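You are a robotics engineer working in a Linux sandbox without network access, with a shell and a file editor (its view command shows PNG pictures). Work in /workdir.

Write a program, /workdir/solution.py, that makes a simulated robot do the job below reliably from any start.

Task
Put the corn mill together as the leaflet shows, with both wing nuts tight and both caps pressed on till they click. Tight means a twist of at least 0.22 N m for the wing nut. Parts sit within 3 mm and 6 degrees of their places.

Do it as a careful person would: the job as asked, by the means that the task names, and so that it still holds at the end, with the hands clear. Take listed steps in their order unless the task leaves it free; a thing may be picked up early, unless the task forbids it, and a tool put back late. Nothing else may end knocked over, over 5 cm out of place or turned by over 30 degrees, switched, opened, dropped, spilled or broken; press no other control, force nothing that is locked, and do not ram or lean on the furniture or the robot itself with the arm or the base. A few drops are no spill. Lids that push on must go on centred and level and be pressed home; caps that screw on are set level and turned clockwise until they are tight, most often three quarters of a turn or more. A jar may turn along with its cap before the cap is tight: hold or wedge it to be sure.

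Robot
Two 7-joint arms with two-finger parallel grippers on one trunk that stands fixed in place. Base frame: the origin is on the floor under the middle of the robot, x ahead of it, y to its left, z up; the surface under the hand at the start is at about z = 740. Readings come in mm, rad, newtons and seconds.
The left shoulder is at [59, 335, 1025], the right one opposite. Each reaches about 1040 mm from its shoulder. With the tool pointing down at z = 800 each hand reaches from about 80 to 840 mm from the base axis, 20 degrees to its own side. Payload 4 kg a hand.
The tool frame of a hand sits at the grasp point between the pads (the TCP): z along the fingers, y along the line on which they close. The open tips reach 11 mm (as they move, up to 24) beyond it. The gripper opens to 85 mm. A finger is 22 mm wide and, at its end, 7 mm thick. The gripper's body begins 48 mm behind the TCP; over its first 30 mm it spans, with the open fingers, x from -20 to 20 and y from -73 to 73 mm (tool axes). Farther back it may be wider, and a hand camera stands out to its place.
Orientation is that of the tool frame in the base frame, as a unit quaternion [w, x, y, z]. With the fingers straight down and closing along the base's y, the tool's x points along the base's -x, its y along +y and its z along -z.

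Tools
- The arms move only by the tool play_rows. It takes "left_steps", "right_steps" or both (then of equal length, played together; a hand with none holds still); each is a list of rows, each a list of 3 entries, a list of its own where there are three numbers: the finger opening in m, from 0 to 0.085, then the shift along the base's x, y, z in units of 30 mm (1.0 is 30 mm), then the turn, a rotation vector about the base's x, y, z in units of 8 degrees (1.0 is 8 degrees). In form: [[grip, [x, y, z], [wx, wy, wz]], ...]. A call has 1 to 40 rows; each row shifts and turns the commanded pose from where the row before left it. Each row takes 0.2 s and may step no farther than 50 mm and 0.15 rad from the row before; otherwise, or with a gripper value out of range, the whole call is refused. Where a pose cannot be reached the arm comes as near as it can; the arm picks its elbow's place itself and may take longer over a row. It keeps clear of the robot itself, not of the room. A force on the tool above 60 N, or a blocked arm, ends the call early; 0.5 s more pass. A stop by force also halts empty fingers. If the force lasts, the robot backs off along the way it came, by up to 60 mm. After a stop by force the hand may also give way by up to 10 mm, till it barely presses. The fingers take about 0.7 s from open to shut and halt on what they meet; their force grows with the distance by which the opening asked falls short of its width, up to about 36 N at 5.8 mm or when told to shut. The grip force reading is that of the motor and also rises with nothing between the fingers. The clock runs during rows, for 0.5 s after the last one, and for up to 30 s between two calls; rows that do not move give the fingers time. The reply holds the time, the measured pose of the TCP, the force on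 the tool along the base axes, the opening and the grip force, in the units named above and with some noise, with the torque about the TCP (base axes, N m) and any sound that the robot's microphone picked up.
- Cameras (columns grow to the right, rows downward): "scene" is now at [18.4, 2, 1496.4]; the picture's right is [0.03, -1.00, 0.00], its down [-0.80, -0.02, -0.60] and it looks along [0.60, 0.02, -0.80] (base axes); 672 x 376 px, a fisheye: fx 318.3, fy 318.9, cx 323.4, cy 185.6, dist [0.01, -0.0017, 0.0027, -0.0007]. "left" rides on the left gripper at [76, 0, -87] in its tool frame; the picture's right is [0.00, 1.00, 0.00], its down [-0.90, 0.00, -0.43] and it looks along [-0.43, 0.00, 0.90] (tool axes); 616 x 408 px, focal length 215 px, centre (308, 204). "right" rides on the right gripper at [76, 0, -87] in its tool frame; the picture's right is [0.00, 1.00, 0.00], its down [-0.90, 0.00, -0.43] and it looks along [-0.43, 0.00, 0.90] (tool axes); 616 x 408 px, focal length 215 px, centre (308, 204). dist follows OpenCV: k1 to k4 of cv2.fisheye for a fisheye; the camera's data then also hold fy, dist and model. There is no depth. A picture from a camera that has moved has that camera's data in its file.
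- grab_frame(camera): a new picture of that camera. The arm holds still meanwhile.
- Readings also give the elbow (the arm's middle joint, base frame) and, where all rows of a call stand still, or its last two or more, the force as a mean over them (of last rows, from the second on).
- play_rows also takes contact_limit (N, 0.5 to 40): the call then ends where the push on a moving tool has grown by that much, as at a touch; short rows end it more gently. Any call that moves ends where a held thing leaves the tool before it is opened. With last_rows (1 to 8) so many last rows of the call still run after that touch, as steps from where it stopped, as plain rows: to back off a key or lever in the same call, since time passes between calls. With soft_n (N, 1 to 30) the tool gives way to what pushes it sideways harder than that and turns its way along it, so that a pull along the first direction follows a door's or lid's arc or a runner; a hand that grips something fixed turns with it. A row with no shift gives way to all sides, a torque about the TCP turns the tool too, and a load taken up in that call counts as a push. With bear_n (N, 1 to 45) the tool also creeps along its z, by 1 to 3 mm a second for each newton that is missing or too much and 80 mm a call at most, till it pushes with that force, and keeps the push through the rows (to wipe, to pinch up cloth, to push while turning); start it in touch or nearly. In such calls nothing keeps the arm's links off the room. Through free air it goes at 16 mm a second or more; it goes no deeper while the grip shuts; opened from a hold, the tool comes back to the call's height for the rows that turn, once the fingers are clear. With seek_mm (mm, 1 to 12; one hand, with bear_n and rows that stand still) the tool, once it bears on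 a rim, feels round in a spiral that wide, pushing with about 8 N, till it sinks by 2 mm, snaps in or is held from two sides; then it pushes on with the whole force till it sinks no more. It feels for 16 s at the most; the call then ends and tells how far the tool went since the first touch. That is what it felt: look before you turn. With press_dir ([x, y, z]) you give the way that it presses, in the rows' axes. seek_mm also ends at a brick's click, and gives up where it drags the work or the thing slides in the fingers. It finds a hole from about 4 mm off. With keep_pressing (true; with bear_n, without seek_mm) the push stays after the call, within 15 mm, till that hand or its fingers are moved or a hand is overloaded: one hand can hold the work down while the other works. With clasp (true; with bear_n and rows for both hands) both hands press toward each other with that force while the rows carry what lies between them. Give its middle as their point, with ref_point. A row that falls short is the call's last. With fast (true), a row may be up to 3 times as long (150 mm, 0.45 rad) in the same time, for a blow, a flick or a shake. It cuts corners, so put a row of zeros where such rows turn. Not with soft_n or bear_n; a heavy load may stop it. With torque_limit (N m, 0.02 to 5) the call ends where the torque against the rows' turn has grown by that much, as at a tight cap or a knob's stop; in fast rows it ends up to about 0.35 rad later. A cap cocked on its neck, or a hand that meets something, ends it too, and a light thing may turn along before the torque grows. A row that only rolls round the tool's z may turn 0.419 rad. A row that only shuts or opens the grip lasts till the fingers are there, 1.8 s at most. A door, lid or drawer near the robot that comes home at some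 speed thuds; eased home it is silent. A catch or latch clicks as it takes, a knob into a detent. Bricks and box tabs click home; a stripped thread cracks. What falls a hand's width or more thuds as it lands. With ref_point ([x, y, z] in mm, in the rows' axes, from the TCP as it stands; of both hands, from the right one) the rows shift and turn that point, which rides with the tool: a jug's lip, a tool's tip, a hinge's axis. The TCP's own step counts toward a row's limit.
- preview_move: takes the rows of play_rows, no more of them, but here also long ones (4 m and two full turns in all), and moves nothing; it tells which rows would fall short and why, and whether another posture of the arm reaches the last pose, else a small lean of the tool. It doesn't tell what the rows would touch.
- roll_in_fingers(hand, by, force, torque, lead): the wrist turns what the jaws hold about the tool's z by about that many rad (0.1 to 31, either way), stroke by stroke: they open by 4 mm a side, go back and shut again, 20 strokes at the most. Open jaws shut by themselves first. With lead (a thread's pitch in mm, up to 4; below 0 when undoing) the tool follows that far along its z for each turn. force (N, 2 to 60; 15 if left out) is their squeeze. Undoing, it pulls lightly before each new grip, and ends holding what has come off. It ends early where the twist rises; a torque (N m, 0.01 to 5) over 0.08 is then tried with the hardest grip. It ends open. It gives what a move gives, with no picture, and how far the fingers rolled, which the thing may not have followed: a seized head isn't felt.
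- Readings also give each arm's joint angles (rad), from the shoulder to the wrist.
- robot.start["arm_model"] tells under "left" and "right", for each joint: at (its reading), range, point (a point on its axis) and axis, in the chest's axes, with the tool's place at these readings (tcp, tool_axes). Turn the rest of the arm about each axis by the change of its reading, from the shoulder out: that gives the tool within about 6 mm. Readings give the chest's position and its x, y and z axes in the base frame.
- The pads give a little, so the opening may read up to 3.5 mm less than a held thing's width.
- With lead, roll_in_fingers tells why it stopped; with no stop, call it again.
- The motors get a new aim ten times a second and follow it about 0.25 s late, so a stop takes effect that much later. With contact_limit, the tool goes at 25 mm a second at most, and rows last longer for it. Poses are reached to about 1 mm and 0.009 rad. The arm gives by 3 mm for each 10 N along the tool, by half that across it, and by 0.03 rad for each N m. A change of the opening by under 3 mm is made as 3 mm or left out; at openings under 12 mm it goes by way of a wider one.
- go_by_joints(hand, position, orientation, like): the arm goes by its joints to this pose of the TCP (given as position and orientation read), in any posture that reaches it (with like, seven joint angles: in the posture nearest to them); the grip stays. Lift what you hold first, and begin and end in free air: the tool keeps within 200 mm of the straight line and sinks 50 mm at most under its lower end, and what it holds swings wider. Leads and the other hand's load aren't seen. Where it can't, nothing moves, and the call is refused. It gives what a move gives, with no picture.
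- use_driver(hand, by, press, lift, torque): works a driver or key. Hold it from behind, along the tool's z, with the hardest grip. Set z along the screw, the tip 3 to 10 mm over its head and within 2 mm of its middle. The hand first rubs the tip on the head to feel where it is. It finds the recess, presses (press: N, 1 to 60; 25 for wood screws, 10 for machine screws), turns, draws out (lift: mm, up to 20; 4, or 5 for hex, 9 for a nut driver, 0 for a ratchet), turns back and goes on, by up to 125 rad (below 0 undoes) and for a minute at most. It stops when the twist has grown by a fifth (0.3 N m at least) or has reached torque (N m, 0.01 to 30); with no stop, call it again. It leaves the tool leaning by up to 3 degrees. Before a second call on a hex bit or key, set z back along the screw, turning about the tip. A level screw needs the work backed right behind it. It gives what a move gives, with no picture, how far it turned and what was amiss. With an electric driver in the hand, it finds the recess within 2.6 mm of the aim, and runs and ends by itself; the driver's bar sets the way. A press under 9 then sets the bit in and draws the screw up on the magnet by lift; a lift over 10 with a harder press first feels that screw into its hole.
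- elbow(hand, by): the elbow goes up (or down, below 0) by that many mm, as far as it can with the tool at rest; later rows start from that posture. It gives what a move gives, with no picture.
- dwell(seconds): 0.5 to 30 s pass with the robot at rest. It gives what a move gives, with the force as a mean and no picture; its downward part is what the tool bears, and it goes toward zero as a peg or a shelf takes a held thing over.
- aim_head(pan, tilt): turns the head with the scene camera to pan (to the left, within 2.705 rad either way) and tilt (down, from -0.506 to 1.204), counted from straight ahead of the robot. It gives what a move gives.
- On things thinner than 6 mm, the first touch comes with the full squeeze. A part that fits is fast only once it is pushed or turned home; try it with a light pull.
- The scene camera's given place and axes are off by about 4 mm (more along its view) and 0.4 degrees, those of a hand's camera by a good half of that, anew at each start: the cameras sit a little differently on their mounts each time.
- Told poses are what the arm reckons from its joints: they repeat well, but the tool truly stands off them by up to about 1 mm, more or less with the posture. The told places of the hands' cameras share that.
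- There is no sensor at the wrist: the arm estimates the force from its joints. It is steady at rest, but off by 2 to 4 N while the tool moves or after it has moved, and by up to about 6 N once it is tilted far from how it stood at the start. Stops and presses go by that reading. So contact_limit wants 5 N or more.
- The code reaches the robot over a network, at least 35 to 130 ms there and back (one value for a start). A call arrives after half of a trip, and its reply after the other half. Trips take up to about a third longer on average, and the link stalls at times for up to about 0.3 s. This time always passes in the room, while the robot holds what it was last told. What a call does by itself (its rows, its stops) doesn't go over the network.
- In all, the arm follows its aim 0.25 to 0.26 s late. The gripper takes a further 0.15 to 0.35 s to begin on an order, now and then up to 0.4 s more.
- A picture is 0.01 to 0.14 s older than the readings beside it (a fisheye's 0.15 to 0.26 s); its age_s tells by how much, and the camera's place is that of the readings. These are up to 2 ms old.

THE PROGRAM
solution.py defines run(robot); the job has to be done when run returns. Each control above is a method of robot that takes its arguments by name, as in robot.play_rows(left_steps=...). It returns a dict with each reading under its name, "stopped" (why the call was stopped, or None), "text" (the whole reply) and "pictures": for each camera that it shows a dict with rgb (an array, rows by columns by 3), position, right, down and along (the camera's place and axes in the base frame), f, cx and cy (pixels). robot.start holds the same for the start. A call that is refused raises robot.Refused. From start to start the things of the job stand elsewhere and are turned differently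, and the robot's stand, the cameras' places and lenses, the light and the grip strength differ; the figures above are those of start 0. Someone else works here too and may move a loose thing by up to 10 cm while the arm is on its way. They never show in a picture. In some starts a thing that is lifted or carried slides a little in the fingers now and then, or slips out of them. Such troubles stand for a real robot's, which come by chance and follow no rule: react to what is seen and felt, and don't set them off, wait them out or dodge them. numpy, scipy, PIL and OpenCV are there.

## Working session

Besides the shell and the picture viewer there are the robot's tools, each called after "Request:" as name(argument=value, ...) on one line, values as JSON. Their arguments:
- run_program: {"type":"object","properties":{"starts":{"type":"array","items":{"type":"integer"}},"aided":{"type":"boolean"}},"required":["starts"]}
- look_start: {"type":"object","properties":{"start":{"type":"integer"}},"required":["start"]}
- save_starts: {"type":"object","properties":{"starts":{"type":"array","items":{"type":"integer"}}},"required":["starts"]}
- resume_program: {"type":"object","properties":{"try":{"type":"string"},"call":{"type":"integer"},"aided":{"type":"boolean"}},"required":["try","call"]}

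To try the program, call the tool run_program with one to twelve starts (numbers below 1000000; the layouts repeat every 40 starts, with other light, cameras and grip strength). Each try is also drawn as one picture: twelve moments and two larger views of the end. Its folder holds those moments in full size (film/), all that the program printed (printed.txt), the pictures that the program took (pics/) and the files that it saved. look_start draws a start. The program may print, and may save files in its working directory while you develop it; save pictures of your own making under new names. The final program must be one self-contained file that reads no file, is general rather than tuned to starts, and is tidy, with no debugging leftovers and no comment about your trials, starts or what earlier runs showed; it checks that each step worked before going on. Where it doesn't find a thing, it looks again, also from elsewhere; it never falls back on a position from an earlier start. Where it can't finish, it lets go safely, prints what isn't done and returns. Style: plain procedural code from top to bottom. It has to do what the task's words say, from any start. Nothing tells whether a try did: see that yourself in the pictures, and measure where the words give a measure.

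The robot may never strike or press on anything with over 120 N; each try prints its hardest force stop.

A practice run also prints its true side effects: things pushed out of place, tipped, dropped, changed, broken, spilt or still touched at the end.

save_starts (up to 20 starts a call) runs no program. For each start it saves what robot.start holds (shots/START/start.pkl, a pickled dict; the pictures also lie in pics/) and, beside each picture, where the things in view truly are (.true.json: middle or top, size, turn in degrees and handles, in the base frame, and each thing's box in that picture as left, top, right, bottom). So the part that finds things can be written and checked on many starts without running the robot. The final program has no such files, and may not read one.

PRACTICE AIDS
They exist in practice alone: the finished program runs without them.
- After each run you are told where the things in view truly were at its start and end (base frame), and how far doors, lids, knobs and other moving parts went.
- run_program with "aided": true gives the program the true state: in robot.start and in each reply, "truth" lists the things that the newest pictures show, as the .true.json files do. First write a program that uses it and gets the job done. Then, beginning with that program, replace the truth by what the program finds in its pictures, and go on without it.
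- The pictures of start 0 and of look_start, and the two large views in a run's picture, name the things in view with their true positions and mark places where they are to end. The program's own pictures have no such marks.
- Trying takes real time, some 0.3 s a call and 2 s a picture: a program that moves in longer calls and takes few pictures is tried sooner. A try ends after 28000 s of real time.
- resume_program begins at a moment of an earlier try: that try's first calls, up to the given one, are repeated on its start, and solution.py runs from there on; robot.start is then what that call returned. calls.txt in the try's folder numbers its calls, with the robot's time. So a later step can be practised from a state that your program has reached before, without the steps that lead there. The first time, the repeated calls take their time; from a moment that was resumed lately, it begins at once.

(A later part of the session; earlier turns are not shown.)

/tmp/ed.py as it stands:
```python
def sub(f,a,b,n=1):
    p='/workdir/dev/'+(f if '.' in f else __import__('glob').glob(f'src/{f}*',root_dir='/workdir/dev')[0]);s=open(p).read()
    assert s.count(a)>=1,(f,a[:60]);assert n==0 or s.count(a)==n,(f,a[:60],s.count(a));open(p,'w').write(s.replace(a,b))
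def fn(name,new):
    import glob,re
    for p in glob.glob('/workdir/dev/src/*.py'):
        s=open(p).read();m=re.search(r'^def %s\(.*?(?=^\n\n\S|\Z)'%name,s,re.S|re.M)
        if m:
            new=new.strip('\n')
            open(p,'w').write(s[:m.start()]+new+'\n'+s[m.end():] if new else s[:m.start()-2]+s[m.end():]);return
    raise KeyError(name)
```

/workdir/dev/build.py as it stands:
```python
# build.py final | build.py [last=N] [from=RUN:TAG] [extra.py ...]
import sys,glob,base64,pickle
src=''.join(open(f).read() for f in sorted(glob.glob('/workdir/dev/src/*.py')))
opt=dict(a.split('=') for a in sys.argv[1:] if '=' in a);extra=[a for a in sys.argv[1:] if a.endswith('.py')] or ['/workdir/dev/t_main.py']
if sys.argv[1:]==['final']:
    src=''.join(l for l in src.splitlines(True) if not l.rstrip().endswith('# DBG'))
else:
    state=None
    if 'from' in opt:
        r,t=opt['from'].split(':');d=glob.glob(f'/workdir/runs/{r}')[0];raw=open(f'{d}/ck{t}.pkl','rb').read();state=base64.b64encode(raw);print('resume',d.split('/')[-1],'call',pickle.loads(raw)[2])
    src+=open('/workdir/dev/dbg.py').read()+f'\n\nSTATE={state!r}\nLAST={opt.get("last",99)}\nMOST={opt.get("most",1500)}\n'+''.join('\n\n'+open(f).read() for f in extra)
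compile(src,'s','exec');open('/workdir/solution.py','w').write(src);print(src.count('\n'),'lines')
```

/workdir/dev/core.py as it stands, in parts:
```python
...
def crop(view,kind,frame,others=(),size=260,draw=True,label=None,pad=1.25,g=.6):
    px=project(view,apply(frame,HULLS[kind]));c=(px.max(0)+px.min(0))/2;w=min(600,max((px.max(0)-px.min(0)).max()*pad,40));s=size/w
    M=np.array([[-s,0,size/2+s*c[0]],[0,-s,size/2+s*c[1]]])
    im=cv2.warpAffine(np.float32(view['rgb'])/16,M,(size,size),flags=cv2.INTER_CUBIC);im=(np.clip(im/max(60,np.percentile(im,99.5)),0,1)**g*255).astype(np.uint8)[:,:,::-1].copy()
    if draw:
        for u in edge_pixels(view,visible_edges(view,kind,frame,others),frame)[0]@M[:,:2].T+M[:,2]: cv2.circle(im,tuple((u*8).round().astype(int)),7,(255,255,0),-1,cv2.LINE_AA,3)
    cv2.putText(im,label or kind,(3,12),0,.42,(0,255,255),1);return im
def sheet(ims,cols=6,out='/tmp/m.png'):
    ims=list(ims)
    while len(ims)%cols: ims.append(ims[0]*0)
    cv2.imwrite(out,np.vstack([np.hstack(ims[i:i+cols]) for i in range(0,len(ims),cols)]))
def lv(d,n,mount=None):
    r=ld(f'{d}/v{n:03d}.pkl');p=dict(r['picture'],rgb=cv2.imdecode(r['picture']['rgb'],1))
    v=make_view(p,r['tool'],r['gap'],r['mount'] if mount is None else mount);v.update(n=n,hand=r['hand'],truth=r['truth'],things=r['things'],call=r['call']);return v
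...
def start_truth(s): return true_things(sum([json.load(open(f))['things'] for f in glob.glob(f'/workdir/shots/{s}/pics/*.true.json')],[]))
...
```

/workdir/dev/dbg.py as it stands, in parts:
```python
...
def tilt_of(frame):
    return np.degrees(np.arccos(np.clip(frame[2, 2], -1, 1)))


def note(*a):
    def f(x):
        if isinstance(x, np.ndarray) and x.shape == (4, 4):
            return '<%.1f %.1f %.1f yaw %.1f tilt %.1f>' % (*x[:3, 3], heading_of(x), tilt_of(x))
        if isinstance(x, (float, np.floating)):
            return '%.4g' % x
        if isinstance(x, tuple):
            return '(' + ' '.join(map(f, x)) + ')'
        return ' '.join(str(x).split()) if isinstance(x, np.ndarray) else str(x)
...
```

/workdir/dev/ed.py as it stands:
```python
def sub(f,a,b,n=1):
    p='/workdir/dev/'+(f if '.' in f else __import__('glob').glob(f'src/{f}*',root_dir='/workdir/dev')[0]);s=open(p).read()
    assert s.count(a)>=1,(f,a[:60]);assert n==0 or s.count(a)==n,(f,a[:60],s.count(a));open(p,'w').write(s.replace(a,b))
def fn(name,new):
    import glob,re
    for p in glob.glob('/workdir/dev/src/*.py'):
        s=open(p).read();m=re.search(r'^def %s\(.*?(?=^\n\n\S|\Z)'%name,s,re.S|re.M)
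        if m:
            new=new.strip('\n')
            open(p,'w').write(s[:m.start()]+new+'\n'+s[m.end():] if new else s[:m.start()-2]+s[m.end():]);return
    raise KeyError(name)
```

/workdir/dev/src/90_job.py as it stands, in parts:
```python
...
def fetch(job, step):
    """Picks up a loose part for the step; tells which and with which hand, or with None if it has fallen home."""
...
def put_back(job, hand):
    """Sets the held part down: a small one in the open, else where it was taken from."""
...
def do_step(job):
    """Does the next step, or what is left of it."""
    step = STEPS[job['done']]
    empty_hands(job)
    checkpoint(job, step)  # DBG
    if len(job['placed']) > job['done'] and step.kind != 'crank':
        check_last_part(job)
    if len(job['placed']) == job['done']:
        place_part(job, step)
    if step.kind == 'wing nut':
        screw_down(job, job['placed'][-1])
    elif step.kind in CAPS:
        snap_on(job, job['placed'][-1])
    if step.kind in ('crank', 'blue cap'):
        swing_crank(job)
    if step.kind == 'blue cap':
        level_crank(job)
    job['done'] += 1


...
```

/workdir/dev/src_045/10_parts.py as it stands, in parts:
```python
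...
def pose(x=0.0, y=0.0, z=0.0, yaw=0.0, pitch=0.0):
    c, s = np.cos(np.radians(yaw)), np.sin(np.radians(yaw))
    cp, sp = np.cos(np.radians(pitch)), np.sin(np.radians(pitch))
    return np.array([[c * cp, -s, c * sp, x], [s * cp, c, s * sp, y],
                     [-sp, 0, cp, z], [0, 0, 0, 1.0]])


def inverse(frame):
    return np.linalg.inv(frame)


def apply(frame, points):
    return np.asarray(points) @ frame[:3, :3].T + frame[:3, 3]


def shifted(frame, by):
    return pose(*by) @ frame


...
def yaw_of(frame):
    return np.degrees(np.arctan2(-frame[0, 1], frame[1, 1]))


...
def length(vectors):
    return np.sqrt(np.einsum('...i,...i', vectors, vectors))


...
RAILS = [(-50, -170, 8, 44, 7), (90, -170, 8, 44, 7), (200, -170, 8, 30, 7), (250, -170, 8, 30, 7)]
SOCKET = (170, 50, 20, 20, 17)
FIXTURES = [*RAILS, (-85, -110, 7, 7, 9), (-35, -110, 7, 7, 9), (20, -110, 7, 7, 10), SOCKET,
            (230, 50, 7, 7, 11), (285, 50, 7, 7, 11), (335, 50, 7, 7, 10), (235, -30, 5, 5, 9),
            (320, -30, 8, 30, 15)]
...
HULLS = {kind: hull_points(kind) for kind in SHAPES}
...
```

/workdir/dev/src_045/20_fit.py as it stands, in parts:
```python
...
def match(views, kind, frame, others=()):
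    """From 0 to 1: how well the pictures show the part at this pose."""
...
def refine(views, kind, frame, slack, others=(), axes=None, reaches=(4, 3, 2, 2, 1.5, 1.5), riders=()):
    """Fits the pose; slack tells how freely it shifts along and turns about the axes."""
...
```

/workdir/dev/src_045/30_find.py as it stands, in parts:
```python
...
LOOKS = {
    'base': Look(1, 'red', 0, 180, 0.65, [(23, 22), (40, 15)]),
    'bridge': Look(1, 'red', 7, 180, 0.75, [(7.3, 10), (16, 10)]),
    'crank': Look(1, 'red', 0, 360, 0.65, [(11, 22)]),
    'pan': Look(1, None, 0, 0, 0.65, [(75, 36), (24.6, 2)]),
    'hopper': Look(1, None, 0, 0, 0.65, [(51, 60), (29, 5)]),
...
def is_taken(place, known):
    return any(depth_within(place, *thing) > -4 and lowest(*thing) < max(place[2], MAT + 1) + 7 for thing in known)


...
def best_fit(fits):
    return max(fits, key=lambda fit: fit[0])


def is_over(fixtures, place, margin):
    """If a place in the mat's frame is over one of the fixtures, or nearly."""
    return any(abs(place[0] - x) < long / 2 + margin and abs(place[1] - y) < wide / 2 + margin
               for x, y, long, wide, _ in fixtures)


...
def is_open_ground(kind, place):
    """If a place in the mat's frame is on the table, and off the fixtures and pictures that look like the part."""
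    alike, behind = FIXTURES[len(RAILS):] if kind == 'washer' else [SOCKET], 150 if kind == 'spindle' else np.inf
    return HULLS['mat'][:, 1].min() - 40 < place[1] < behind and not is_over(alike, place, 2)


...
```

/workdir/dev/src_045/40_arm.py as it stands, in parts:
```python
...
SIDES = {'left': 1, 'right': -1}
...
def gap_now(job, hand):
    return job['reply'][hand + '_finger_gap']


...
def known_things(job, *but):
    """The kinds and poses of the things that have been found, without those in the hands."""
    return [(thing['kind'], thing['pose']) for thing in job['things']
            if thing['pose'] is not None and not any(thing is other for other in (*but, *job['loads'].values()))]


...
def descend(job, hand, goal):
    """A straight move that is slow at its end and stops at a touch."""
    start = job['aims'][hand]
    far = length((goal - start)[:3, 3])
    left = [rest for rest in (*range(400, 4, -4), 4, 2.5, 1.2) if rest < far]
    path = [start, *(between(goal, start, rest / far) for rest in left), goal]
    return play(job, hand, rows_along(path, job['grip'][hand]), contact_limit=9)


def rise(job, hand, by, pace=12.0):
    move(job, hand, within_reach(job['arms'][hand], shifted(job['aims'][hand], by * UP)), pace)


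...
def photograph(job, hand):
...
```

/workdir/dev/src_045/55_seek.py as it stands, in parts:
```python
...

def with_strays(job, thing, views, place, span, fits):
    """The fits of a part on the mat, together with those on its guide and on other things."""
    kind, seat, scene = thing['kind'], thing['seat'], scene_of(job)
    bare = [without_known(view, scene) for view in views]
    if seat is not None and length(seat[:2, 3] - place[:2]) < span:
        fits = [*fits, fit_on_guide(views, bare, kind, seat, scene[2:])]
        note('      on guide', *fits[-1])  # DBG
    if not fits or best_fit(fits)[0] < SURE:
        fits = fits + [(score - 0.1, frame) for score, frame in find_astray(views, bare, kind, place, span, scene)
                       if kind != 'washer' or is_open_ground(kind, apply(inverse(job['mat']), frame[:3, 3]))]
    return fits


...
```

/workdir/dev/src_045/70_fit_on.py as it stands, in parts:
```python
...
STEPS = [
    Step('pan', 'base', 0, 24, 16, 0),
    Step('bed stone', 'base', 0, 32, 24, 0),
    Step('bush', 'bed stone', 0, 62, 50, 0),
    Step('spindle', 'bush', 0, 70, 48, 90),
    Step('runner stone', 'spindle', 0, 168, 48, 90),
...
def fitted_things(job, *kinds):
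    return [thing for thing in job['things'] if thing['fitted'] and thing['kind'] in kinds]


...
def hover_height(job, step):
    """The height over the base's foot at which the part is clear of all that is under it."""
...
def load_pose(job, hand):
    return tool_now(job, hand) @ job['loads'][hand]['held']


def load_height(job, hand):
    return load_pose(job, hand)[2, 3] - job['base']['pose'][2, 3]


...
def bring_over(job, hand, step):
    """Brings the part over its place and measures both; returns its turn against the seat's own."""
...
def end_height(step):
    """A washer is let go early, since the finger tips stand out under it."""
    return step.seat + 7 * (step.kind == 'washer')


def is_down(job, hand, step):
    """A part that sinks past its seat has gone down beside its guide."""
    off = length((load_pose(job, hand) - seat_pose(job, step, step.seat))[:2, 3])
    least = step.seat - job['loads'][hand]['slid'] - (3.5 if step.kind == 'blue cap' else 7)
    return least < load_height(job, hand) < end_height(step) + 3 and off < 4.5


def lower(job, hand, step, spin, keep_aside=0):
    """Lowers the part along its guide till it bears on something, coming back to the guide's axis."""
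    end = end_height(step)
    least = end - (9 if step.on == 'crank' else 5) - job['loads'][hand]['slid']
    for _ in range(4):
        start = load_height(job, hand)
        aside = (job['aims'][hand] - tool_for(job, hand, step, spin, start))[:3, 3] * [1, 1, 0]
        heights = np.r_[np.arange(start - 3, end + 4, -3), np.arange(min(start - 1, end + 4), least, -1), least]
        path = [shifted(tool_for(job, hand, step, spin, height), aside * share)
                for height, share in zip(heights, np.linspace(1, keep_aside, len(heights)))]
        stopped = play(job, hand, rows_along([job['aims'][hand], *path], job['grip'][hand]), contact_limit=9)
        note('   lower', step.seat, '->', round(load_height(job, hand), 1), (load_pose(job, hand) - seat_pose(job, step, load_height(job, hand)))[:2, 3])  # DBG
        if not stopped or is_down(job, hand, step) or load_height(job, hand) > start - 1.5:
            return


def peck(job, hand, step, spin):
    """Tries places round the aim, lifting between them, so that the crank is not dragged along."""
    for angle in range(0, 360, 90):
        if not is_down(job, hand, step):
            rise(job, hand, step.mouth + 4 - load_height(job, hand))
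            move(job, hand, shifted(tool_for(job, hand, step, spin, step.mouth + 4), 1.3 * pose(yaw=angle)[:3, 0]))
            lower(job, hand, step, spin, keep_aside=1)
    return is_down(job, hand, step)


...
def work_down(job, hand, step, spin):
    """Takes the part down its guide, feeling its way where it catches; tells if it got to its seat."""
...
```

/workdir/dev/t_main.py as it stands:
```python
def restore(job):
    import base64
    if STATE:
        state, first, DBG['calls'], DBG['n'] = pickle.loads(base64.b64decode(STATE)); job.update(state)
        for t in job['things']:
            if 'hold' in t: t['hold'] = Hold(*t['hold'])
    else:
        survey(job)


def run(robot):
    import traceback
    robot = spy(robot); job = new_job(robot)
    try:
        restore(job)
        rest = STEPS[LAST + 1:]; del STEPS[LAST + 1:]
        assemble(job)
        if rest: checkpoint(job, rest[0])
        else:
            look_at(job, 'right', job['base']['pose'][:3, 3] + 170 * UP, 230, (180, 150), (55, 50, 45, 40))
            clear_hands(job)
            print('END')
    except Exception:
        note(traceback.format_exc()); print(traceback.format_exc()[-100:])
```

View /tmp/m.png

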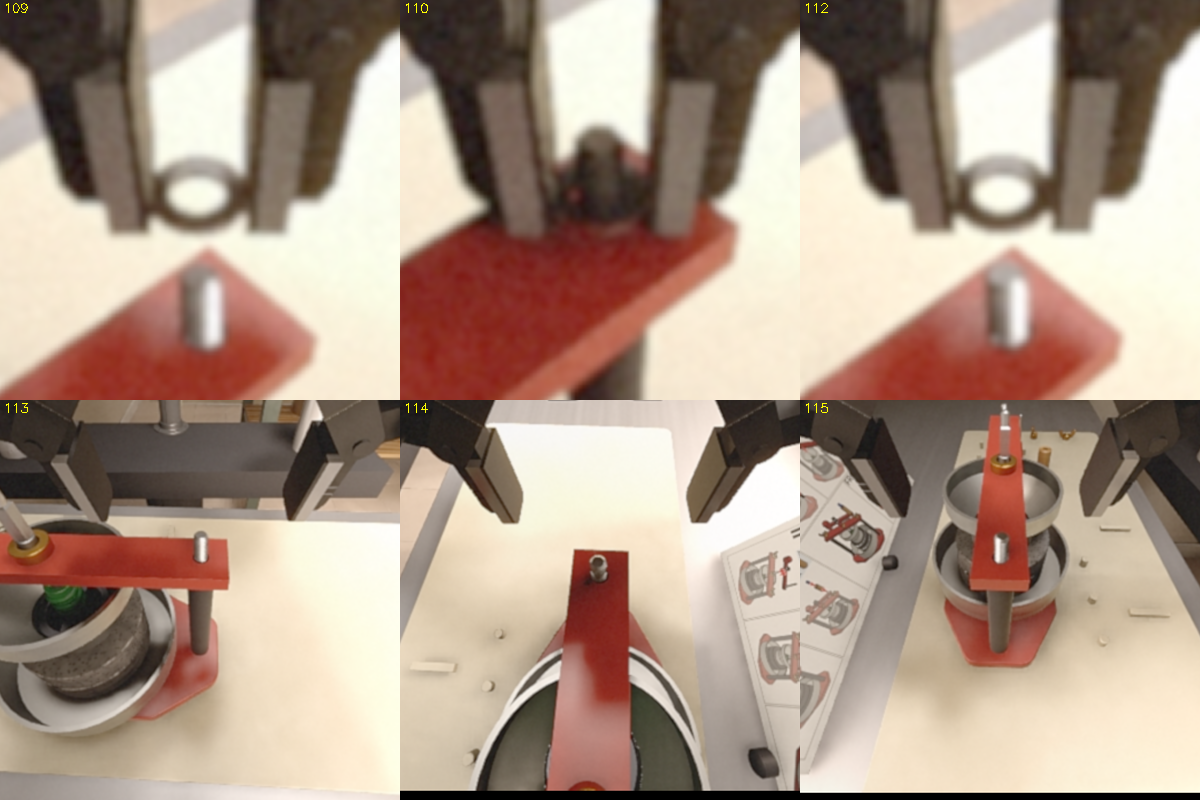

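```bash
cd /workdir/dev; grep -n 'closer\|RESULT\|shove\|gripped\|missed' ../runs/046_start25/log.txt | sed 's/ yaw [-0-9.]*//g' | cut -c1-140 | sed -n '8,62p'; grep -n 'seek washer' ../runs/046_start25/log.txt | grep -- ' -4[67][0-9]\.' | cut -c1-200 | head -5
```

```text
71:      closer [119, 120, 121] 0 <535.7 58.2 750.0 tilt 0.0> 0.1638 <543.5 49.9 898.4 tilt 29.3>
83:      closer [125, 126, 127] 0.2101 <716.0 -157.5 740.0 tilt 0.0> 0.321 <703.3 -146.7 745.0 tilt 28.5>
84:      closer [128, 129, 130] 0 <677.2 -49.9 740.0 tilt 0.0> 0.546 <682.7 -56.3 751.5 tilt 42.4>
121:      closer [143, 144, 145] 0.114 <718.9 -85.2 740.0 tilt 0.0> 0.2154 <711.5 -62.9 742.5 tilt 29.2>
136:      closer [152, 153, 154] 0.05052 <515.0 -210.9 750.0 tilt 0.0> 0.1468 <501.7 -213.4 785.1 tilt 26.5>
167:   missed black cap 17.1 [-0.25 -0.05 0.72] 163
180:   missed black cap 16.8 [-0.04 0.6 -0.18] 166
183:      closer [170, 171, 172] 0.7526 <673.0 -48.6 750.3 tilt 91.7> 0.7526 <673.0 -48.6 750.3 tilt 91.7>
262:   gripped black cap 192 20.7 moved [ 0.77 0.23 -0.2 ] held [-12.01 0.2 13.95] 0.29
272:   missed washer 0 [-0.24 0.12 -0.2 ] 196
290:      closer [204, 205] 0.5238 <749.2 -48.1 740.0 tilt 0.0> 0.5238 <749.2 -48.1 740.0 tilt 0.0>
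311:      closer [212, 213, 214] 0 <536.0 58.0 750.0 tilt 0.0> 0.1606 <531.7 70.8 898.5 tilt 0.0>
321:      closer [218, 219, 220] 0.8306 <405.0 -157.5 750.0 tilt 0.0> 0.2899 <402.8 -156.6 767.3 tilt 21.6>
397:   missed washer 36 [ 0.13 -0.23 19.76] 244
412:      closer [248, 249] 0.2923 <781.3 -84.6 740.0 tilt 0.0> 0.4236 <786.9 -92.9 745.8 tilt 28.9>
413:      closer [250, 251] 0.171 <785.3 -169.0 740.0 tilt 0.0> 0.2652 <794.2 -177.0 744.0 tilt 30.4>
444:      closer [261, 262, 263] 0 <535.3 57.5 750.0 tilt 0.0> 0.2331 <559.9 49.5 769.6 tilt 27.2>
454:      closer [267, 268, 269] 0.8477 <405.0 -157.8 750.0 tilt 0.0> 0.3017 <401.7 -156.6 765.7 tilt 15.3>
459:      closer [273, 274, 275] 0.03228 <514.4 -209.4 750.0 tilt 0.0> 0.1552 <501.2 -218.9 786.8 tilt 28.6>
505:RESULT TROUBLE 1 270 A the washer is not to be found
515:      closer [293, 294] 0.3447 <816.7 -83.7 740.0 tilt 0.0> 0.3447 <816.7 -83.7 740.0 tilt 0.0>
546:      closer [304, 305, 306] 0 <536.1 59.5 750.0 tilt 0.0> 0.1483 <541.6 58.4 899.2 tilt 0.5>
556:      closer [310, 311, 312] 0.8266 <404.9 -157.5 750.0 tilt 0.0> 0.2525 <403.3 -153.1 766.0 tilt 4.3>
615:   shove washer 9.535 right <905.9 -117.6 767.3 tilt 140.0> [ 0.26 -0.97 -0. ]
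617:RESULT TROUBLE 1.5 0 B no hand can bring the washer to its place
658:      closer [342, 343, 344] 0 <535.6 57.7 750.0 tilt 0.0> 0.1948 <531.9 70.8 898.4 tilt 0.0>
677:      closer [351, 352, 353] 0.8879 <404.7 -157.6 750.0 tilt 0.0> 0.3 <402.6 -160.4 768.5 tilt 25.4>
727:   shove washer 6.187 right <923.2 -217.6 767.3 tilt 140.0> [ 0. 1. -0.]
729:RESULT TROUBLE 1.5 0 A no hand can bring the washer to its place
774:      closer [386, 387, 388] 0.09781 <519.4 -221.9 750.0 tilt 0.0> 0.1375 <501.5 -219.1 786.0 tilt 31.7>
784:      closer [392, 393, 394] 0.8589 <404.4 -157.4 750.0 tilt 0.0> 0.305 <403.6 -160.4 770.6 tilt 25.2>
908:   missed washer 36.3 [-0.73 1.04 19.65] 419
963:      closer [437, 438, 439] 0.8859 <405.1 -157.6 750.0 tilt 0.0> 0.3032 <401.8 -156.2 766.6 tilt 10.3>
1009:RESULT TROUBLE 1.5 90 B the washer could not be picked up
1014:   shove washer 6.29 right <921.8 -128.5 767.3 tilt 140.0> [-0. -1. -0.]
1016:RESULT TROUBLE 1.5 90 A no hand can bring the washer to its place
1066:      closer [470, 471, 472] 0.8456 <404.8 -157.4 750.0 tilt 0.0> 0.3178 <403.7 -160.2 771.0 tilt 25.8>
1112:RESULT TROUBLE 1.5 180 B the washer is not to be found
1144:      closer [497, 498, 499] 0 <535.9 59.1 750.0 tilt 0.0> 0.1652 <544.0 50.7 897.5 tilt 28.2>
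1163:      closer [506, 507, 508] 0.8424 <404.8 -157.5 750.0 tilt 0.0> 0.2671 <403.0 -160.4 768.1 tilt 23.0>
1209:RESULT TROUBLE 1.5 180 A the washer is not to be found
1258:      closer [539, 540, 541] 0.8346 <404.9 -157.4 750.0 tilt 0.0> 0.2978 <403.8 -160.4 771.0 tilt 28.4>
1263:      closer [545, 546, 547] 0.1122 <516.7 -214.4 750.0 tilt 0.0> 0.1941 <500.6 -220.5 784.9 tilt 31.6>
1300:RESULT TROUBLE 1.5 270 B the washer is not to be found
1332:      closer [569, 570, 571] 0 <535.4 58.8 750.0 tilt 0.0> 0.1718 <542.4 53.3 898.0 tilt 0.2>
1351:      closer [578, 579, 580] 0.8225 <404.5 -157.5 750.0 tilt 0.0> 0.3239 <404.6 -160.0 770.9 tilt 28.9>
1397:RESULT TROUBLE 1.5 270 A the washer is not to be found
```

```bash
cd /workdir/dev; grep -n 'seek washer' ../runs/046_start25/log.txt | sed 's/ yaw [-0-9.]*//g' | cut -c1-160 | sed -n '8,12p'; sed -n '600,616p' ../runs/046_start25/log.txt | grep -v 'try' | cut -c1-160;  cat > a_.py <<'E'
from core import *
d='/workdir/runs/046_start25'
ims=[]
for n in (155,156,157,158,159,160):
    v=lv(d,n); ims.append(crop(v,'washer',pose(460,-469,740),size=200,draw=False,label=str(n),pad=8))
for n in (204,205,293,294,419,397):
    v=lv(d,n); ims.append(cv2.resize(np.uint8(v['rgb']/16)[::-1,::-1,::-1],(200,200)))
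sheet(ims,6)
E
python3 a_.py; sed -n '/^def find_parts(/,/^$/p;/^def sight(/,/^$/p;/^def fit_near(/,/^$/p' src/*; grep -n '^SURE\|^FAIR\|FAIR =' src/*
```

```text
130:   seek washer [399.37 356.41 750. ] [146, 147, 148] (0.1407 <298.3 304.2 743.4 tilt 29.8>)
135:   seek washer [ 373.78 -213.02 750. ] [149, 150, 151] (1.437 <517.2 -215.4 750.0 tilt 0.0>)
145:   seek washer [ 555.06 -411.35 750. ] [155, 156, 157] (0.2488 <567.7 -383.0 750.7 tilt 36.0>) (0.2455 <454.9 -436.7 768.6 tilt 7.6>)
154:   seek washer [ 365.25 -402.82 750. ] [158, 159, 160]
286:   seek washer [680.92 -46.7 750. ] [198, 199, 200] (0.4417 <748.2 -42.5 743.7 tilt 25.3>) (0.3665 <728.9 -176.5 745.1 tilt 36.5>)
   seek washer [ 365.25 -402.82 750. ] [325, 326, 327]
   seek washer [399.37 356.41 750. ] [328, 329, 330] (0.1178 <295.0 227.6 743.1 yaw 93.6 tilt 28.9>)
   plan washer 7.302 (left 16 -2.573 0 0 36) <536.6 68.3 898.5 yaw 12.4 tilt 0.0>
   plan washer inf None None
   plan washer inf None None
   plan washer inf None None
   shove washer 9.535 right <905.9 -117.6 767.3 yaw 15.0 tilt 140.0> [ 0.26 -0.97 -0. ]
   travel short right [-1. 5.6 25.1] [-0.6 2. -0.2] [0.307, 1.145, 0.169, 0.881, -0.349, 0.4, 0.241] [65. 1. 23. 2.] [58. 1. 25. 2.]
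def fit_near(views, kind, frame, turns, known):
    """The likeness and pose of a part that rests within a few mm of frame."""
    frame = refine_resting(views, kind, search(views, kind, frame, 8, 2, turns, known), known)
    if kind in CAPS:
        frame = max(frame, frame @ pose(z=HEIGHTS[kind], pitch=180), key=lambda end: hole_evidence(views, kind, end))
    return likeness(views, kind, frame, known), frame

def find_parts(views, kind, count, region, known, mat=None, fallen=()):
    """The fits of up to count parts of a kind, standing or at the fallen rolls, apart from known things."""
    fits = []
    for rolls in filter(None, [(0,), fallen]):
        places = (likely for likely in likely_places(views, kind, region, mat, rolls[0])
                  if not is_taken(likely[0], known))
        for place, credit in itertools.islice(places, count + (3 if rolls[0] else 7)):
            score, frame = identify(views, kind, place, known, mat, rolls)
            note('   try', kind, place[:2], round(score, 2), frame)  # DBG
            if score > FAIR and not is_taken(middle_of(kind, frame), known):
                fits = distinct_fits(kind, [*fits, (score + credit, frame)], count)
            if len(fits) == count and fits[-1][0] > SURE:
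                return fits
    return fits

def sight(job, thing, views):
    """Measures a loose part anew, with two views also how it rests; tells if it is still there."""
    kind, known = thing['kind'], known_things(job, thing)
    lying = is_lying(thing['pose'])
    fit = fit_near(views, kind, thing['pose'], (-4, 0, 4) if LOOKS[kind].period or lying else (0,), known)
    if len(views) > 1:
        fits = [fit_askew(views, kind, fit, known)]
        if lying or fits[0][0] < SURE:
            rolls = (0, *ROLLS.get(kind, ()))
            score, frame = fit_resting(views, kind, middle_of(kind, fit[1]), known, job['mat'], rolls)
            fits.append((score - 0.1, frame))
        fit = best_fit(fits)
    matches = [match([view], kind, fit[1], known) for view in views]
    note('   sight', kind, [view['n'] for view in views], round(fit[0], 2), np.array(matches), fit[1], (fit[1] - thing['pose'])[:3, 3])  # DBG
    if fit[0] < (FAIR if len(views) > 1 else 0.7 * FAIR) or matches[-1] < 0.3 * matches[0]:
        return thing['confirmed']
    thing['pose'] = with_hole_as_seen(thing, views, fit[1]) if kind in CAPS else fit[1]
    return True

src/30_find.py:37:FAIR, SURE = 0.55, 0.85
```

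View /tmp/m.png

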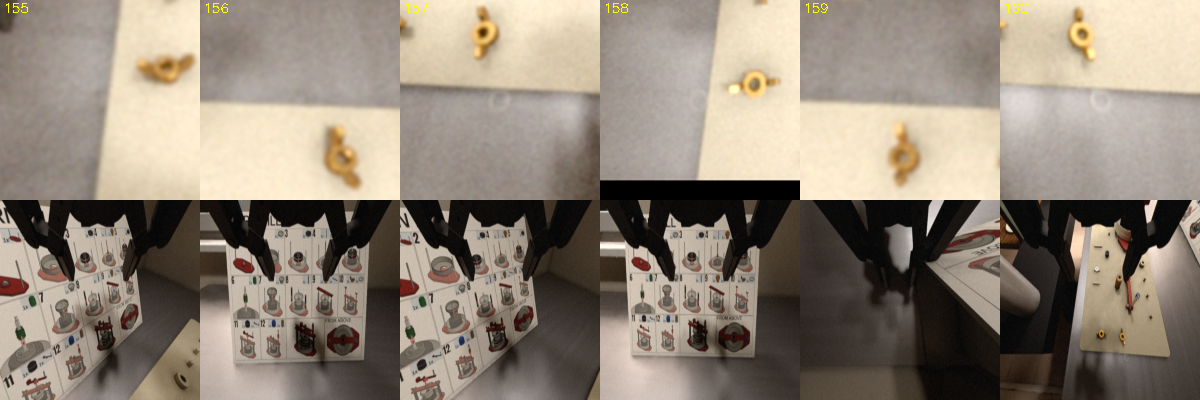

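```bash
cd /workdir/dev; sed -n '155,272p' ../runs/046_start25/log.txt | grep -v 'try\|inf None\|    #\|askew\|plan black' | sed 's/ yaw [-0-9.]*//g' | cut -c1-140 | head -30; grep -n -i 'leaflet\|FIXTURES\|^ROOM\|SOCKET\|^RAILS\|is_open_ground' src/* | cut -c1-210; sed -n '/^def obstacles(/,/^$/p' src/*; grep -n "'mat':" src/10*
```

```text
   plan washer 7.702 (left 16 -2.573 0 0 36) <536.6 68.3 898.5 tilt 0.0>
   sight black cap [161] 0.92 [0.72] <679.2 -49.5 740.0 tilt 0.0> [1.34 0.34 0. ]
   sight black cap [161, 162] 0.69 [0.72 0.35] <679.0 -49.5 740.0 tilt 0.0> [-0.2 -0.01 0. ]
   missed black cap 17.1 [-0.25 -0.05 0.72] 163
   plan washer 7.702 (left 16 -2.573 0 0 36) <536.6 68.3 898.5 tilt 0.0>
   sight black cap [164] 1 [0.78] <678.2 -46.1 740.0 tilt 0.0> [-0.76 3.4 0. ]
   sight black cap [164, 165] 0.79 [0.77 0.45] <678.1 -46.2 740.0 tilt 0.0> [-0.12 -0.13 0. ]
   missed black cap 16.8 [-0.04 0.6 -0.18] 166
   seek black cap [678.11 -46.25 750. ] [167, 168, 169] (0.8778 <679.9 -45.2 740.0 tilt 0.0>)
      closer [170, 171, 172] 0.7526 <673.0 -48.6 750.3 tilt 91.7> 0.7526 <673.0 -48.6 750.3 tilt 91.7>
   seek black cap [572.12 -31.74 750. ] [173, 174, 175] (0.852 <680.5 -44.6 740.0 tilt 0.0>)
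   seek black cap [ 563.59 -221.55 750. ] [176, 177, 178] (0.1667 <546.4 -118.1 771.6 tilt 94.6>) (0.155 <544.0 -135.1 771.1 tilt 90.1>)
   seek black cap [580.65 158.07 750. ] [179, 180, 181] (0.1866 <572.1 25.3 817.3 tilt 119.5>) (0.1732 <532.6 76.5 907.3 tilt 88.8>)
   seek black cap [382.31 -23.21 750. ] [182, 183, 184] (0.4403 <278.3 -1.4 746.9 tilt 69.5>) (0.3959 <262.4 -33.0 751.3 tilt 110.5>)
   seek black cap [ 373.78 -213.02 750. ] [185, 186, 187] (0.3761 <269.5 -153.8 744.8 tilt 68.7>) (0.3089 <257.9 -178.9 744.5 tilt 23.8>)
   plan washer 7.702 (left 16 -2.573 0 0 36) <536.6 68.3 898.5 tilt 0.0>
   plan washer 27.84 (right 16 270 -10 1.2 36) <351.1 -272.1 757.0 tilt 0.0>
   plan washer 28.32 (right 16 90 10 -1.2 36) <358.3 -112.2 757.0 tilt 0.0>
   plan washer 28.24 (right 16 90 10 -1.2 36) <364.6 27.6 757.0 tilt 0.0>
   sight washer [188] 0.72 [0.42] <678.7 -49.0 751.5 tilt 42.3> [-3.97 7.28 0. ]
   sight washer [188, 189] 1.02 [0.27 0.32] <680.9 -46.2 751.5 tilt 42.3> [ 2.25 2.82 -0.01]
   plan washer 7.702 (left 16 -2.573 0 0 36) <536.6 68.3 898.5 tilt 0.0>
   sight black cap [190] 0.8 [0.62] <672.5 -48.8 750.6 tilt 94.7> [-0.52 -0.26 0.33]
   sight black cap [190, 191] 0.74 [0.62 0.53] <672.6 -48.6 750.6 tilt 95.5> [ 0.09 0.25 -0. ]
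   gripped black cap 192 20.7 moved [ 0.77 0.23 -0.2 ] held [-12.01 0.2 13.95] 0.29
   load 193 slide -1.5 gain 0.01 
   plan washer 7.702 (left 16 -2.573 0 0 36) <536.6 68.3 898.5 tilt 0.0>
   plan washer 11.74 (right 16 270 -10 0 36) <351.1 -272.1 757.0 tilt 0.0>
   plan washer 13.48 (right 16 90 20 0 36) <358.3 -112.2 757.0 tilt 0.0>
   plan washer 12.56 (right 16 270 -10 0 36) <364.6 27.6 757.0 tilt 0.0>
src/10_parts.py:1:"""Puts the corn mill together in the leaflet's order.
src/10_parts.py:118:# The mat's rails, pegs, socket and rest as (x, y, long, wide, high) in its own frame.
src/10_parts.py:119:RAILS = [(-50, -170, 8, 44, 7), (90, -170, 8, 44, 7), (200, -170, 8, 30, 7), (250, -170, 8, 30, 7)]
src/10_parts.py:120:SOCKET = (170, 50, 20, 20, 17)
src/10_parts.py:121:FIXTURES = [*RAILS, (-85, -110, 7, 7, 9), (-35, -110, 7, 7, 9), (20, -110, 7, 7, 10), SOCKET,
src/10_parts.py:150:    'fixtures': [block(long, wide, 0, high, x, y) for x, y, long, wide, high in FIXTURES],
src/30_find.py:31:# Which of the mat's fixtures are made for which parts: the first places to look at.
src/30_find.py:35:MAT_CLOUD = np.vstack([contour(shape, shape['z'][1], 2, 300)[0] for shape in SHAPES['mat'] + SHAPES['fixtures']])
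src/30_find.py:204:def is_over(fixtures, place, margin):
src/30_find.py:205:    """If a place in the mat's frame is over one of the fixtures, or nearly."""
src/30_find.py:207:               for x, y, long, wide, _ in fixtures)
src/30_find.py:253:def is_open_ground(kind, place):
src/30_find.py:254:    """If a place in the mat's frame is on the table, and off the fixtures and pictures that look like the part."""
src/30_find.py:255:    alike, behind = FIXTURES[len(RAILS):] if kind == 'washer' else [SOCKET], 150 if kind == 'spindle' else np.inf
src/30_find.py:271:        if mat is None or is_open_ground(kind, apply(inverse(mat), place)):
src/40_arm.py:14:ROOM = 590.0
src/55_seek.py:16:    return [('mat', job['mat']), ('fixtures', job['mat']), *known_things(job, *but)]
src/55_seek.py:28:                       if kind != 'washer' or is_open_ground(kind, apply(inverse(job['mat']), frame[:3, 3]))]
src/60_pick.py:124:def leaflet_cloud(job):
src/60_pick.py:125:    """Points on the slope behind the mat where the leaflet may lean."""
src/60_pick.py:152:    return cost + 12 / room + max(0, 20 - clearance(leaflet_cloud(job), tool, max(gaps))) / 6
src/80_fasten.py:114:    """Turns the crank to where the leaflet has it, with the fingers loose about its counterweight."""
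def obstacles(job, *but):
    return np.vstack([np.zeros((0, 3)), *(apply(frame, HULLS[kind]) for kind, frame in known_things(job, *but))])

149:    'mat': [block(868, 315, TABLE - MAT, 0, y=-60)],
```

```bash
cd /workdir/dev; sed -n '120,156p' src/60_pick*; sed -n '/^def survey(/,/^$/p' src/50*; cat > a_.py <<'E'
from core import *
# start places of loose parts in the mat's frame, furthest back
for s in range(0,26):
    if not os.path.exists(f'/workdir/shots/{s}'): continue
    T=start_truth(s); b=[f for k,f in T if k=='base'][0]
    print(s,[(k,(inverse(b)@f)[:3,3].round().tolist()) for k,f in T if (inverse(b)@f)[1,3]>90 or abs((inverse(b)@f)[0,3])>430 or (inverse(b)@f)[1,3]<-215])
E
python3 a_.py | grep -v '\[\]'
```

```text
                         for side in sides_of(kind, hold, lean)]
    return sorted(ways)


def leaflet_cloud(job):
    """Points on the slope behind the mat where the leaflet may lean."""
    along, high = np.mgrid[-400:400:20, 0:280:20].reshape(2, -1)
    return apply(job['mat'], np.c_[along, 125 + 0.55 * high, high])


def surroundings(job, thing, place, level):
    """The points of the mat and of the other things that are near a place and over a level.

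    A leaning spindle counts as upright, since a part that is threaded on it draws it so.
    """
    things = [(kind, pose(*frame[:3, 3], yaw_of(frame)) if kind == 'spindle' and not is_lying(frame) else frame)
              for kind, frame in known_things(job, thing)]
    cloud = np.vstack([apply(job['mat'], MAT_CLOUD), *(apply(frame, HULLS[kind]) for kind, frame in things)])
    return cloud[(cloud[:, 2] > level) & (length(cloud[:, :2] - place[:2]) < 340)]


def pose_cost(job, hand, tool, lift, gaps, cloud):
    """How awkward it is to come straight down to a pose from lift above it; inf if impossible."""
    arm = job['arms'][hand]
    if hand_depths(tool, gaps[0])[2:].min() < MAT + 4 or not -67 < lean_of(tool) < 47:
        return np.inf
    cost = max(strain(arm, tool), strain(arm, shifted(tool, lift * UP)))
    if cost == np.inf:
        return cost
    room = min(clearance(cloud, shifted(tool, up * UP), gap) for gap in gaps for up in (0, 25, 60))
    if room < 0.5:
        return np.inf
    return cost + 12 / room + max(0, 20 - clearance(leaflet_cloud(job), tool, max(gaps))) / 6


def spins_of(kind, key):
    """The turns that a key allows (any, if it is 0), with their costs: the crank would have to be swung back."""
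def survey(job):
    """Finds the base, calibrates the hand cameras on it and finds the loose parts."""
    job['things'] = [{'kind': kind, 'pose': None, 'fitted': kind == 'base',
                      'seat': None, 'last place': None, 'confirmed': False, 'misses': []}
                     for kind, look in LOOKS.items() for _ in range(look.count)]
    job['base'] = job['things'][0]
    pictures = job['robot'].start['pictures']
    views = [make_view(pictures['scene']), *(make_view(pictures[hand], tool_now(job, hand)) for hand in SIDES)]
    job['base']['pose'] = find_base(job, views)
    job['mat'] = find_mat(views, job['base']['pose'])
    choose_rests(job)
    views = look_over(job, 'right') + look_over(job, 'left')
    job['mat'] = find_mat(views, job['base']['pose'])
    find_loose_parts(job, views)
    hints = [facing_robot(frame) @ inverse(pose(*HOLDERS[kind][0], frame[2, 3] - MAT))
             for kind, frame in known_things(job) if kind == 'bridge']
    mat = max([job['base']['pose'], *hints], key=lambda frame: on_holders(job, frame))
    if on_holders(job, mat) > on_holders(job, job['mat']) + 2:
        note('MAT MOVED', job['mat'], mat)  # DBG
        job['mat'] = mat
        find_loose_parts(job, views)
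4 [('grip', [335.0, 111.0, -10.0])]
8 [('bush', [107.0, 137.0, 0.0]), ('bush', [57.0, 144.0, 0.0]), ('runner stone', [357.0, 144.0, 0.0]), ('worm', [-17.0, 158.0, 0.0]), ('hopper', [231.0, 201.0, 0.0]), ('bridge', [13.0, 213.0, 7.0]), ('washer', [-165.0, 240.0, 7.0]), ('washer', [-214.0, 249.0, 7.0]), ('crank', [-398.0, 213.0, 0.0]), ('grip', [-340.0, 116.0, 0.0])]
13 [('bush', [112.0, 96.0, 0.0]), ('bush', [174.0, 97.0, 0.0]), ('worm', [29.0, 142.0, 0.0]), ('hopper', [260.0, 176.0, 0.0]), ('bridge', [13.0, 201.0, 7.0]), ('washer', [-167.0, 216.0, 7.0]), ('washer', [-217.0, 221.0, 7.0]), ('grip', [-356.0, 108.0, 0.0])]
19 [('bush', [54.0, 155.0, 0.0]), ('bush', [8.0, 164.0, 0.0]), ('runner stone', [345.0, 261.0, 0.0]), ('worm', [-47.0, 157.0, 0.0]), ('hopper', [151.0, 268.0, 0.0]), ('bridge', [-55.0, 216.0, 7.0]), ('washer', [-233.0, 191.0, 7.0]), ('washer', [-282.0, 183.0, 7.0]), ('grip', [-440.0, 192.0, 0.0])]
```

```bash
cd /workdir/dev; cat > a_.py <<'E'
from ed import *
fn('is_open_ground','''def is_open_ground(kind, place):
    """If a place in the mat's frame is on the table, and off the fixtures and pictures that look like the part."""
    alike = FIXTURES[len(RAILS):] if kind == 'washer' else [SOCKET]
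    behind = 150 if kind in ('spindle', 'washer') else 250
    return HULLS['mat'][:, 1].min() - 40 < place[1] < behind and not is_over(alike, place, 2)
''')
sub('55','''def with_strays(''','''def is_mirage(job, kind, place):
    """If what looks like a washer is rather a fixture, a picture or the top of a loose part."""
    loose = known_things(job, *fitted_things(job, *LOOKS))
    return kind == 'washer' and (is_taken(place, loose) or not is_open_ground(kind, apply(inverse(job['mat']), place)))


def with_strays(''')
sub('55','''if kind != 'washer' or is_open_ground(kind, apply(inverse(job['mat']), frame[:3, 3]))]''','''if not is_mirage(job, kind, frame[:3, 3])]''')
sub('70','''    """Lowers the part along its guide till it bears on something, coming back to the guide's axis."""
    end = end_height(step)
''','''    """Lowers the part along its guide till it bears on something, coming back to the guide's axis.

    A washer goes gently, since a hard push on its rim springs it out of the fingers.
    """
    end = end_height(step)
    pace, push = (0.5, 6) if step.kind == 'washer' else (3, 9)
''')
sub('70','''np.arange(start - 3, end + 4, -3)''','''np.arange(start - pace, end + 4, -pace)''')
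sub('70','''job['grip'][hand]), contact_limit=9)
        note('   lower\'''','''job['grip'][hand]), contact_limit=push)
        note('   lower\'''')
sub('70','''        if step.kind == 'blue cap':
            return peck''','''        if step.kind in ('washer', 'blue cap'):
            return peck''')
sub('70','''lifting between them, so that the crank is not dragged along.''','''lifting between them, so that nothing is dragged along.''')
sub('70','''    """A part that sinks past its seat has gone down beside its guide."""''','''    """A part that sinks past its seat has gone down beside its guide; a tube has nothing to catch on so low."""''')
sub('70','''    return least < load_height(job, hand) < end_height(step) + 3 and off < 4.5''','''    return least < load_height(job, hand) < end_height(step) + (14 if step.kind == 'tube' else 3) and off < 4.5''')
E
python3 a_.py; cat > t_x.py <<'E'
OFF = np.zeros(3)
_tool_for = tool_for
def tool_for(job, hand, step, spin, height):
    t = _tool_for(job, hand, step, spin, height)
    return shifted(t, pose(yaw=yaw_of(t))[:3,:3] @ OFF)

def assemble(job):
    step = STEPS[job['done']]
    for size in (1.2, 1.6):
      for ang in (270, 0, 90, 180, 315, 225):
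                if not any(job['loads'].values()): fetch(job, step)
                hand = [h for h in SIDES if job['loads'][h]][0]; thing = job['loads'][hand]
                OFF[:] = 0
                spin = bring_over(job, hand, step)
                OFF[:] = size * pose(yaw=ang)[:3,0]
                ok = work_down(job, hand, step, spin)
                h = load_height(job, hand)
                rise(job, hand, hover_height(job, step) - h, 4)
                v = dict(photograph(job, hand), load=[]); f = pose(*load_pose(job, hand)[:3,3], yaw_of(v['tool']))
                sc, r = best_fit([(match([v],'washer',r), r) for r in [refine([v],'washer',f@pose(pitch=p),[1,1,1,0,10,0],(),f) for p in (0,20,-20)]])
                note('RESULT', size, ang, ok, round(h,1), v['n'], 'tilt', tilt_of(r), sc, (inverse(f)@r)[:3,3], gap_now(job, hand))
                if tilt_of(r) > 8 or length((r-f)[:3,3]) > 0.9: put_back(job, hand)
    raise Exception('done')
E
python3 build.py from=045_start25:11h t_main.py t_x.py
```

```text
resume 045_start25 call 279
2846 lines
```

Request:
resume_program(try="045_start25", call=279)

```text
start 25: the program ran to its end; ended at 848 s after 183 calls; force stops 0; side effects: mill washer1 is still touched; picture: runs/047_start25/film.png
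truly, at the start (base frame, mm): corn mill base middle [532.0, -30.0, 832.0], turned -93.0 degrees; masa pan middle [607.0, 326.0, 768.0], turned 17.0 degrees; furrowed bed stone middle [578.0, 166.0, 769.0], turned -93.0 degrees; bronze bush middle [433.0, 72.0, 760.0], turned 172.0 degrees; bronze bush middle [423.0, 10.0, 760.0], turned -93.0 degrees; steel spindle middle [574.0, -202.0, 822.0], turned -93.0 degrees; runner stone middle [357.0, 374.0, 769.0], turned -49.0 degrees; feed worm middle [421.0, -45.0, 765.0], turned -93.0 degrees; corn hopper middle [420.0, 166.0, 780.0], turned -93.0 degrees; spacer tube middle [571.0, -262.0, 811.0], turned -93.0 degrees; spacer tube middle [569.0, -316.0, 811.0], turned -93.0 degrees; bridge bar middle [361.0, -42.0, 762.0], turned -93.0 degrees; washer middle [353.0, -222.0, 758.0], turned -93.0 degrees; washer middle [351.0, -272.0, 758.0], turned -93.0 degrees; crank arm middle [490.0, -281.0, 788.0], turned -93.0 degrees; wooden crank grip middle [445.0, -282.0, 772.0], turned 65.0 degrees
truly, at the end (base frame, mm): corn mill base middle [532.0, -30.0, 832.0], turned -93.0 degrees; masa pan middle [532.0, -30.0, 784.0], turned 21.0 degrees; furrowed bed stone middle [532.0, -30.0, 793.0], turned -89.0 degrees; bronze bush middle [531.0, -30.0, 810.0], turned -171.0 degrees; bronze bush middle [531.0, -29.0, 896.0], turned -90.0 degrees; steel spindle middle [531.0, -29.0, 870.0], turned -91.0 degrees; runner stone middle [531.0, -30.0, 817.0], turned 179.0 degrees; feed worm middle [531.0, -29.0, 852.0], turned -108.0 degrees; corn hopper middle [532.0, -30.0, 852.0], turned -122.0 degrees; spacer tube middle [536.0, 68.0, 827.0], turned -105.0 degrees; spacer tube middle [528.0, -127.0, 827.0], turned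 -90.0 degrees; bridge bar middle [532.0, -29.0, 893.0], turned -93.0 degrees; washer middle [537.0, 68.0, 934.0], turned -135.0 degrees; crank arm middle [490.0, -281.0, 788.0], turned -93.0 degrees; wooden crank grip middle [445.0, -282.0, 772.0], turned 65.0 degrees; cream drying board middle [472.0, -27.0, 753.0], turned -93.0 degrees
~~~~~^^^^^
  File "solution.py", line 2846, in assemble
    raise Exception('done')
Exception: done
```

```bash
cd /workdir/dev; grep -n 'RESULT\|lower\|gripped\|Trouble' ../runs/047_start25/log.txt | cut -c1-150 | head -90
```

```text
5:   lower 148.5 -> 165 [0.99 0.84]
7:   lower 148.5 -> 165 [0.89 0.81]
10:   lower 148.5 -> 165.1 [2.16 0.98]
12:   lower 148.5 -> 165.1 [2.21 1.02]
14:   lower 148.5 -> 165 [1.19 1.71]
16:   lower 148.5 -> 165 [1.28 1.72]
18:   lower 148.5 -> 153 [-0.81 0.93]
19:RESULT 1.2 270 True 153 96 tilt 1.423 0.768 [-0.27 -0.32 -0.41] 15.9
24:   lower 148.5 -> 152.8 [-0.88 0.79]
26:RESULT 1.2 0 True 152.8 99 tilt 1.731 0.7675 [-0.29 -0.31 -0.45] 15.9
31:   lower 148.5 -> 153.1 [-1.19 -0.35]
33:RESULT 1.2 90 True 153.1 102 tilt 1.061 0.7432 [-0.2 -0.25 -0.34] 15.9
38:   lower 148.5 -> 165.3 [ 0.61 -0.94]
40:   lower 148.5 -> 165.3 [ 0.66 -0.92]
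43:   lower 148.5 -> 165 [ 2.26 -0.92]
45:   lower 148.5 -> 164.9 [ 2.27 -0.83]
47:   lower 148.5 -> 164.7 [0.07 0.57]
49:   lower 148.5 -> 165 [0.87 0.67]
51:   lower 148.5 -> 153 [-0.8 -0.05]
52:RESULT 1.2 180 True 153 105 tilt 2.525 0.7937 [-0.2 -0.11 -0.32] 15.9
57:   lower 148.5 -> 153 [-0.22 0.6 ]
59:RESULT 1.2 315 True 153 108 tilt 1.628 0.795 [-0.24 -0.01 -0.35] 15.9
64:   lower 148.5 -> 165.1 [ 1.38 -0.16]
66:   lower 148.5 -> 165.1 [ 1.56 -0.1 ]
69:   lower 148.5 -> 165 [ 2.38 -0.26]
71:   lower 148.5 -> 165 [ 2.49 -0.25]
73:   lower 148.5 -> 165 [1.08 1.54]
75:   lower 148.5 -> 165 [1.18 1.51]
77:   lower 148.5 -> 153.2 [-0.96 0.15]
78:RESULT 1.2 225 True 153.2 111 tilt 2.991 0.8134 [-0.09 -0.14 -0.18] 15.9
83:   lower 148.5 -> 165.2 [1.43 0.88]
85:   lower 148.5 -> 165.2 [1.43 0.88]
88:   lower 148.5 -> 165.2 [2.03 1.2 ]
90:   lower 148.5 -> 165.2 [2.13 1.2 ]
92:   lower 148.5 -> 164.9 [1.05 2.52]
94:   lower 148.5 -> 164.9 [1.03 2.4 ]
96:   lower 148.5 -> 163.9 [-0.16 1.01]
98:   lower 148.5 -> 163.9 [-0.16 1.01]
100:   lower 148.5 -> 164.9 [1.79 0.12]
102:   lower 148.5 -> 164.9 [1.64 0.11]
103:RESULT 1.6 270 False 164.9 114 tilt 2.827 0.7799 [-0.21 -0.09 -0.33] 15.9
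108:   lower 148.5 -> 153 [-0.72 0.87]
110:RESULT 1.6 0 True 153 117 tilt 2.616 0.7571 [-0.24 -0.37 -0.37] 15.9
115:   lower 148.5 -> 160.7 [-0.6 -0.36]
117:   lower 148.5 -> 153.2 [-1.21 -0.46]
119:RESULT 1.6 90 True 153.2 120 tilt 2.278 0.7565 [-0.09 -0.41 -0.22] 15.9
124:   lower 148.5 -> 164.9 [ 1.43 -0.99]
126:   lower 148.5 -> 164.9 [ 1.16 -0.77]
129:   lower 148.5 -> 164.8 [ 2.23 -0.89]
131:   lower 148.5 -> 164.8 [ 1.94 -0.77]
133:   lower 148.5 -> 164.9 [ 0.98 -0.51]
135:   lower 148.5 -> 164.9 [ 1.19 -0.28]
137:   lower 148.5 -> 164.8 [ 0.04 -1.49]
139:   lower 148.5 -> 164.7 [ 0.29 -1.08]
141:   lower 148.5 -> 165.1 [ 0.94 -2.19]
143:   lower 148.5 -> 165 [ 1.23 -2.1 ]
144:RESULT 1.6 180 False 165 123 tilt 3.662 0.7103 [-0.09 0.03 -0.19] 15.9
149:   lower 148.5 -> 164.9 [-0.77 1.24]
151:   lower 148.5 -> 165 [-0.05 1.85]
154:   lower 148.5 -> 164.9 [1.23 1.74]
156:   lower 148.5 -> 164.9 [1.61 1.82]
158:   lower 148.5 -> 164.8 [-0.2 2.26]
160:   lower 148.5 -> 164.8 [-0.2 2.26]
162:   lower 148.5 -> 164.8 [-1.47 1.56]
164:   lower 148.5 -> 164.7 [-1.68 1.53]
166:   lower 148.5 -> 153.1 [-0.34 0.28]
167:RESULT 1.6 315 True 153.1 126 tilt 0.5258 0.7797 [-0.36 0.07 -0.5 ] 15.9
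172:   lower 148.5 -> 165 [1.56 0.06]
174:   lower 148.5 -> 164.7 [1.57 0.05]
177:   lower 148.5 -> 164.5 [ 2.76 -0.34]
179:   lower 148.5 -> 164.5 [ 2.76 -0.34]
181:   lower 148.5 -> 164.7 [1.77 1.75]
183:   lower 148.5 -> 164.7 [1.96 1.66]
185:   lower 148.5 -> 152.9 [0.16 0.26]
186:RESULT 1.6 225 True 152.9 129 tilt 1.56 0.7976 [-0.11 -0.1 -0.22] 15.9
```

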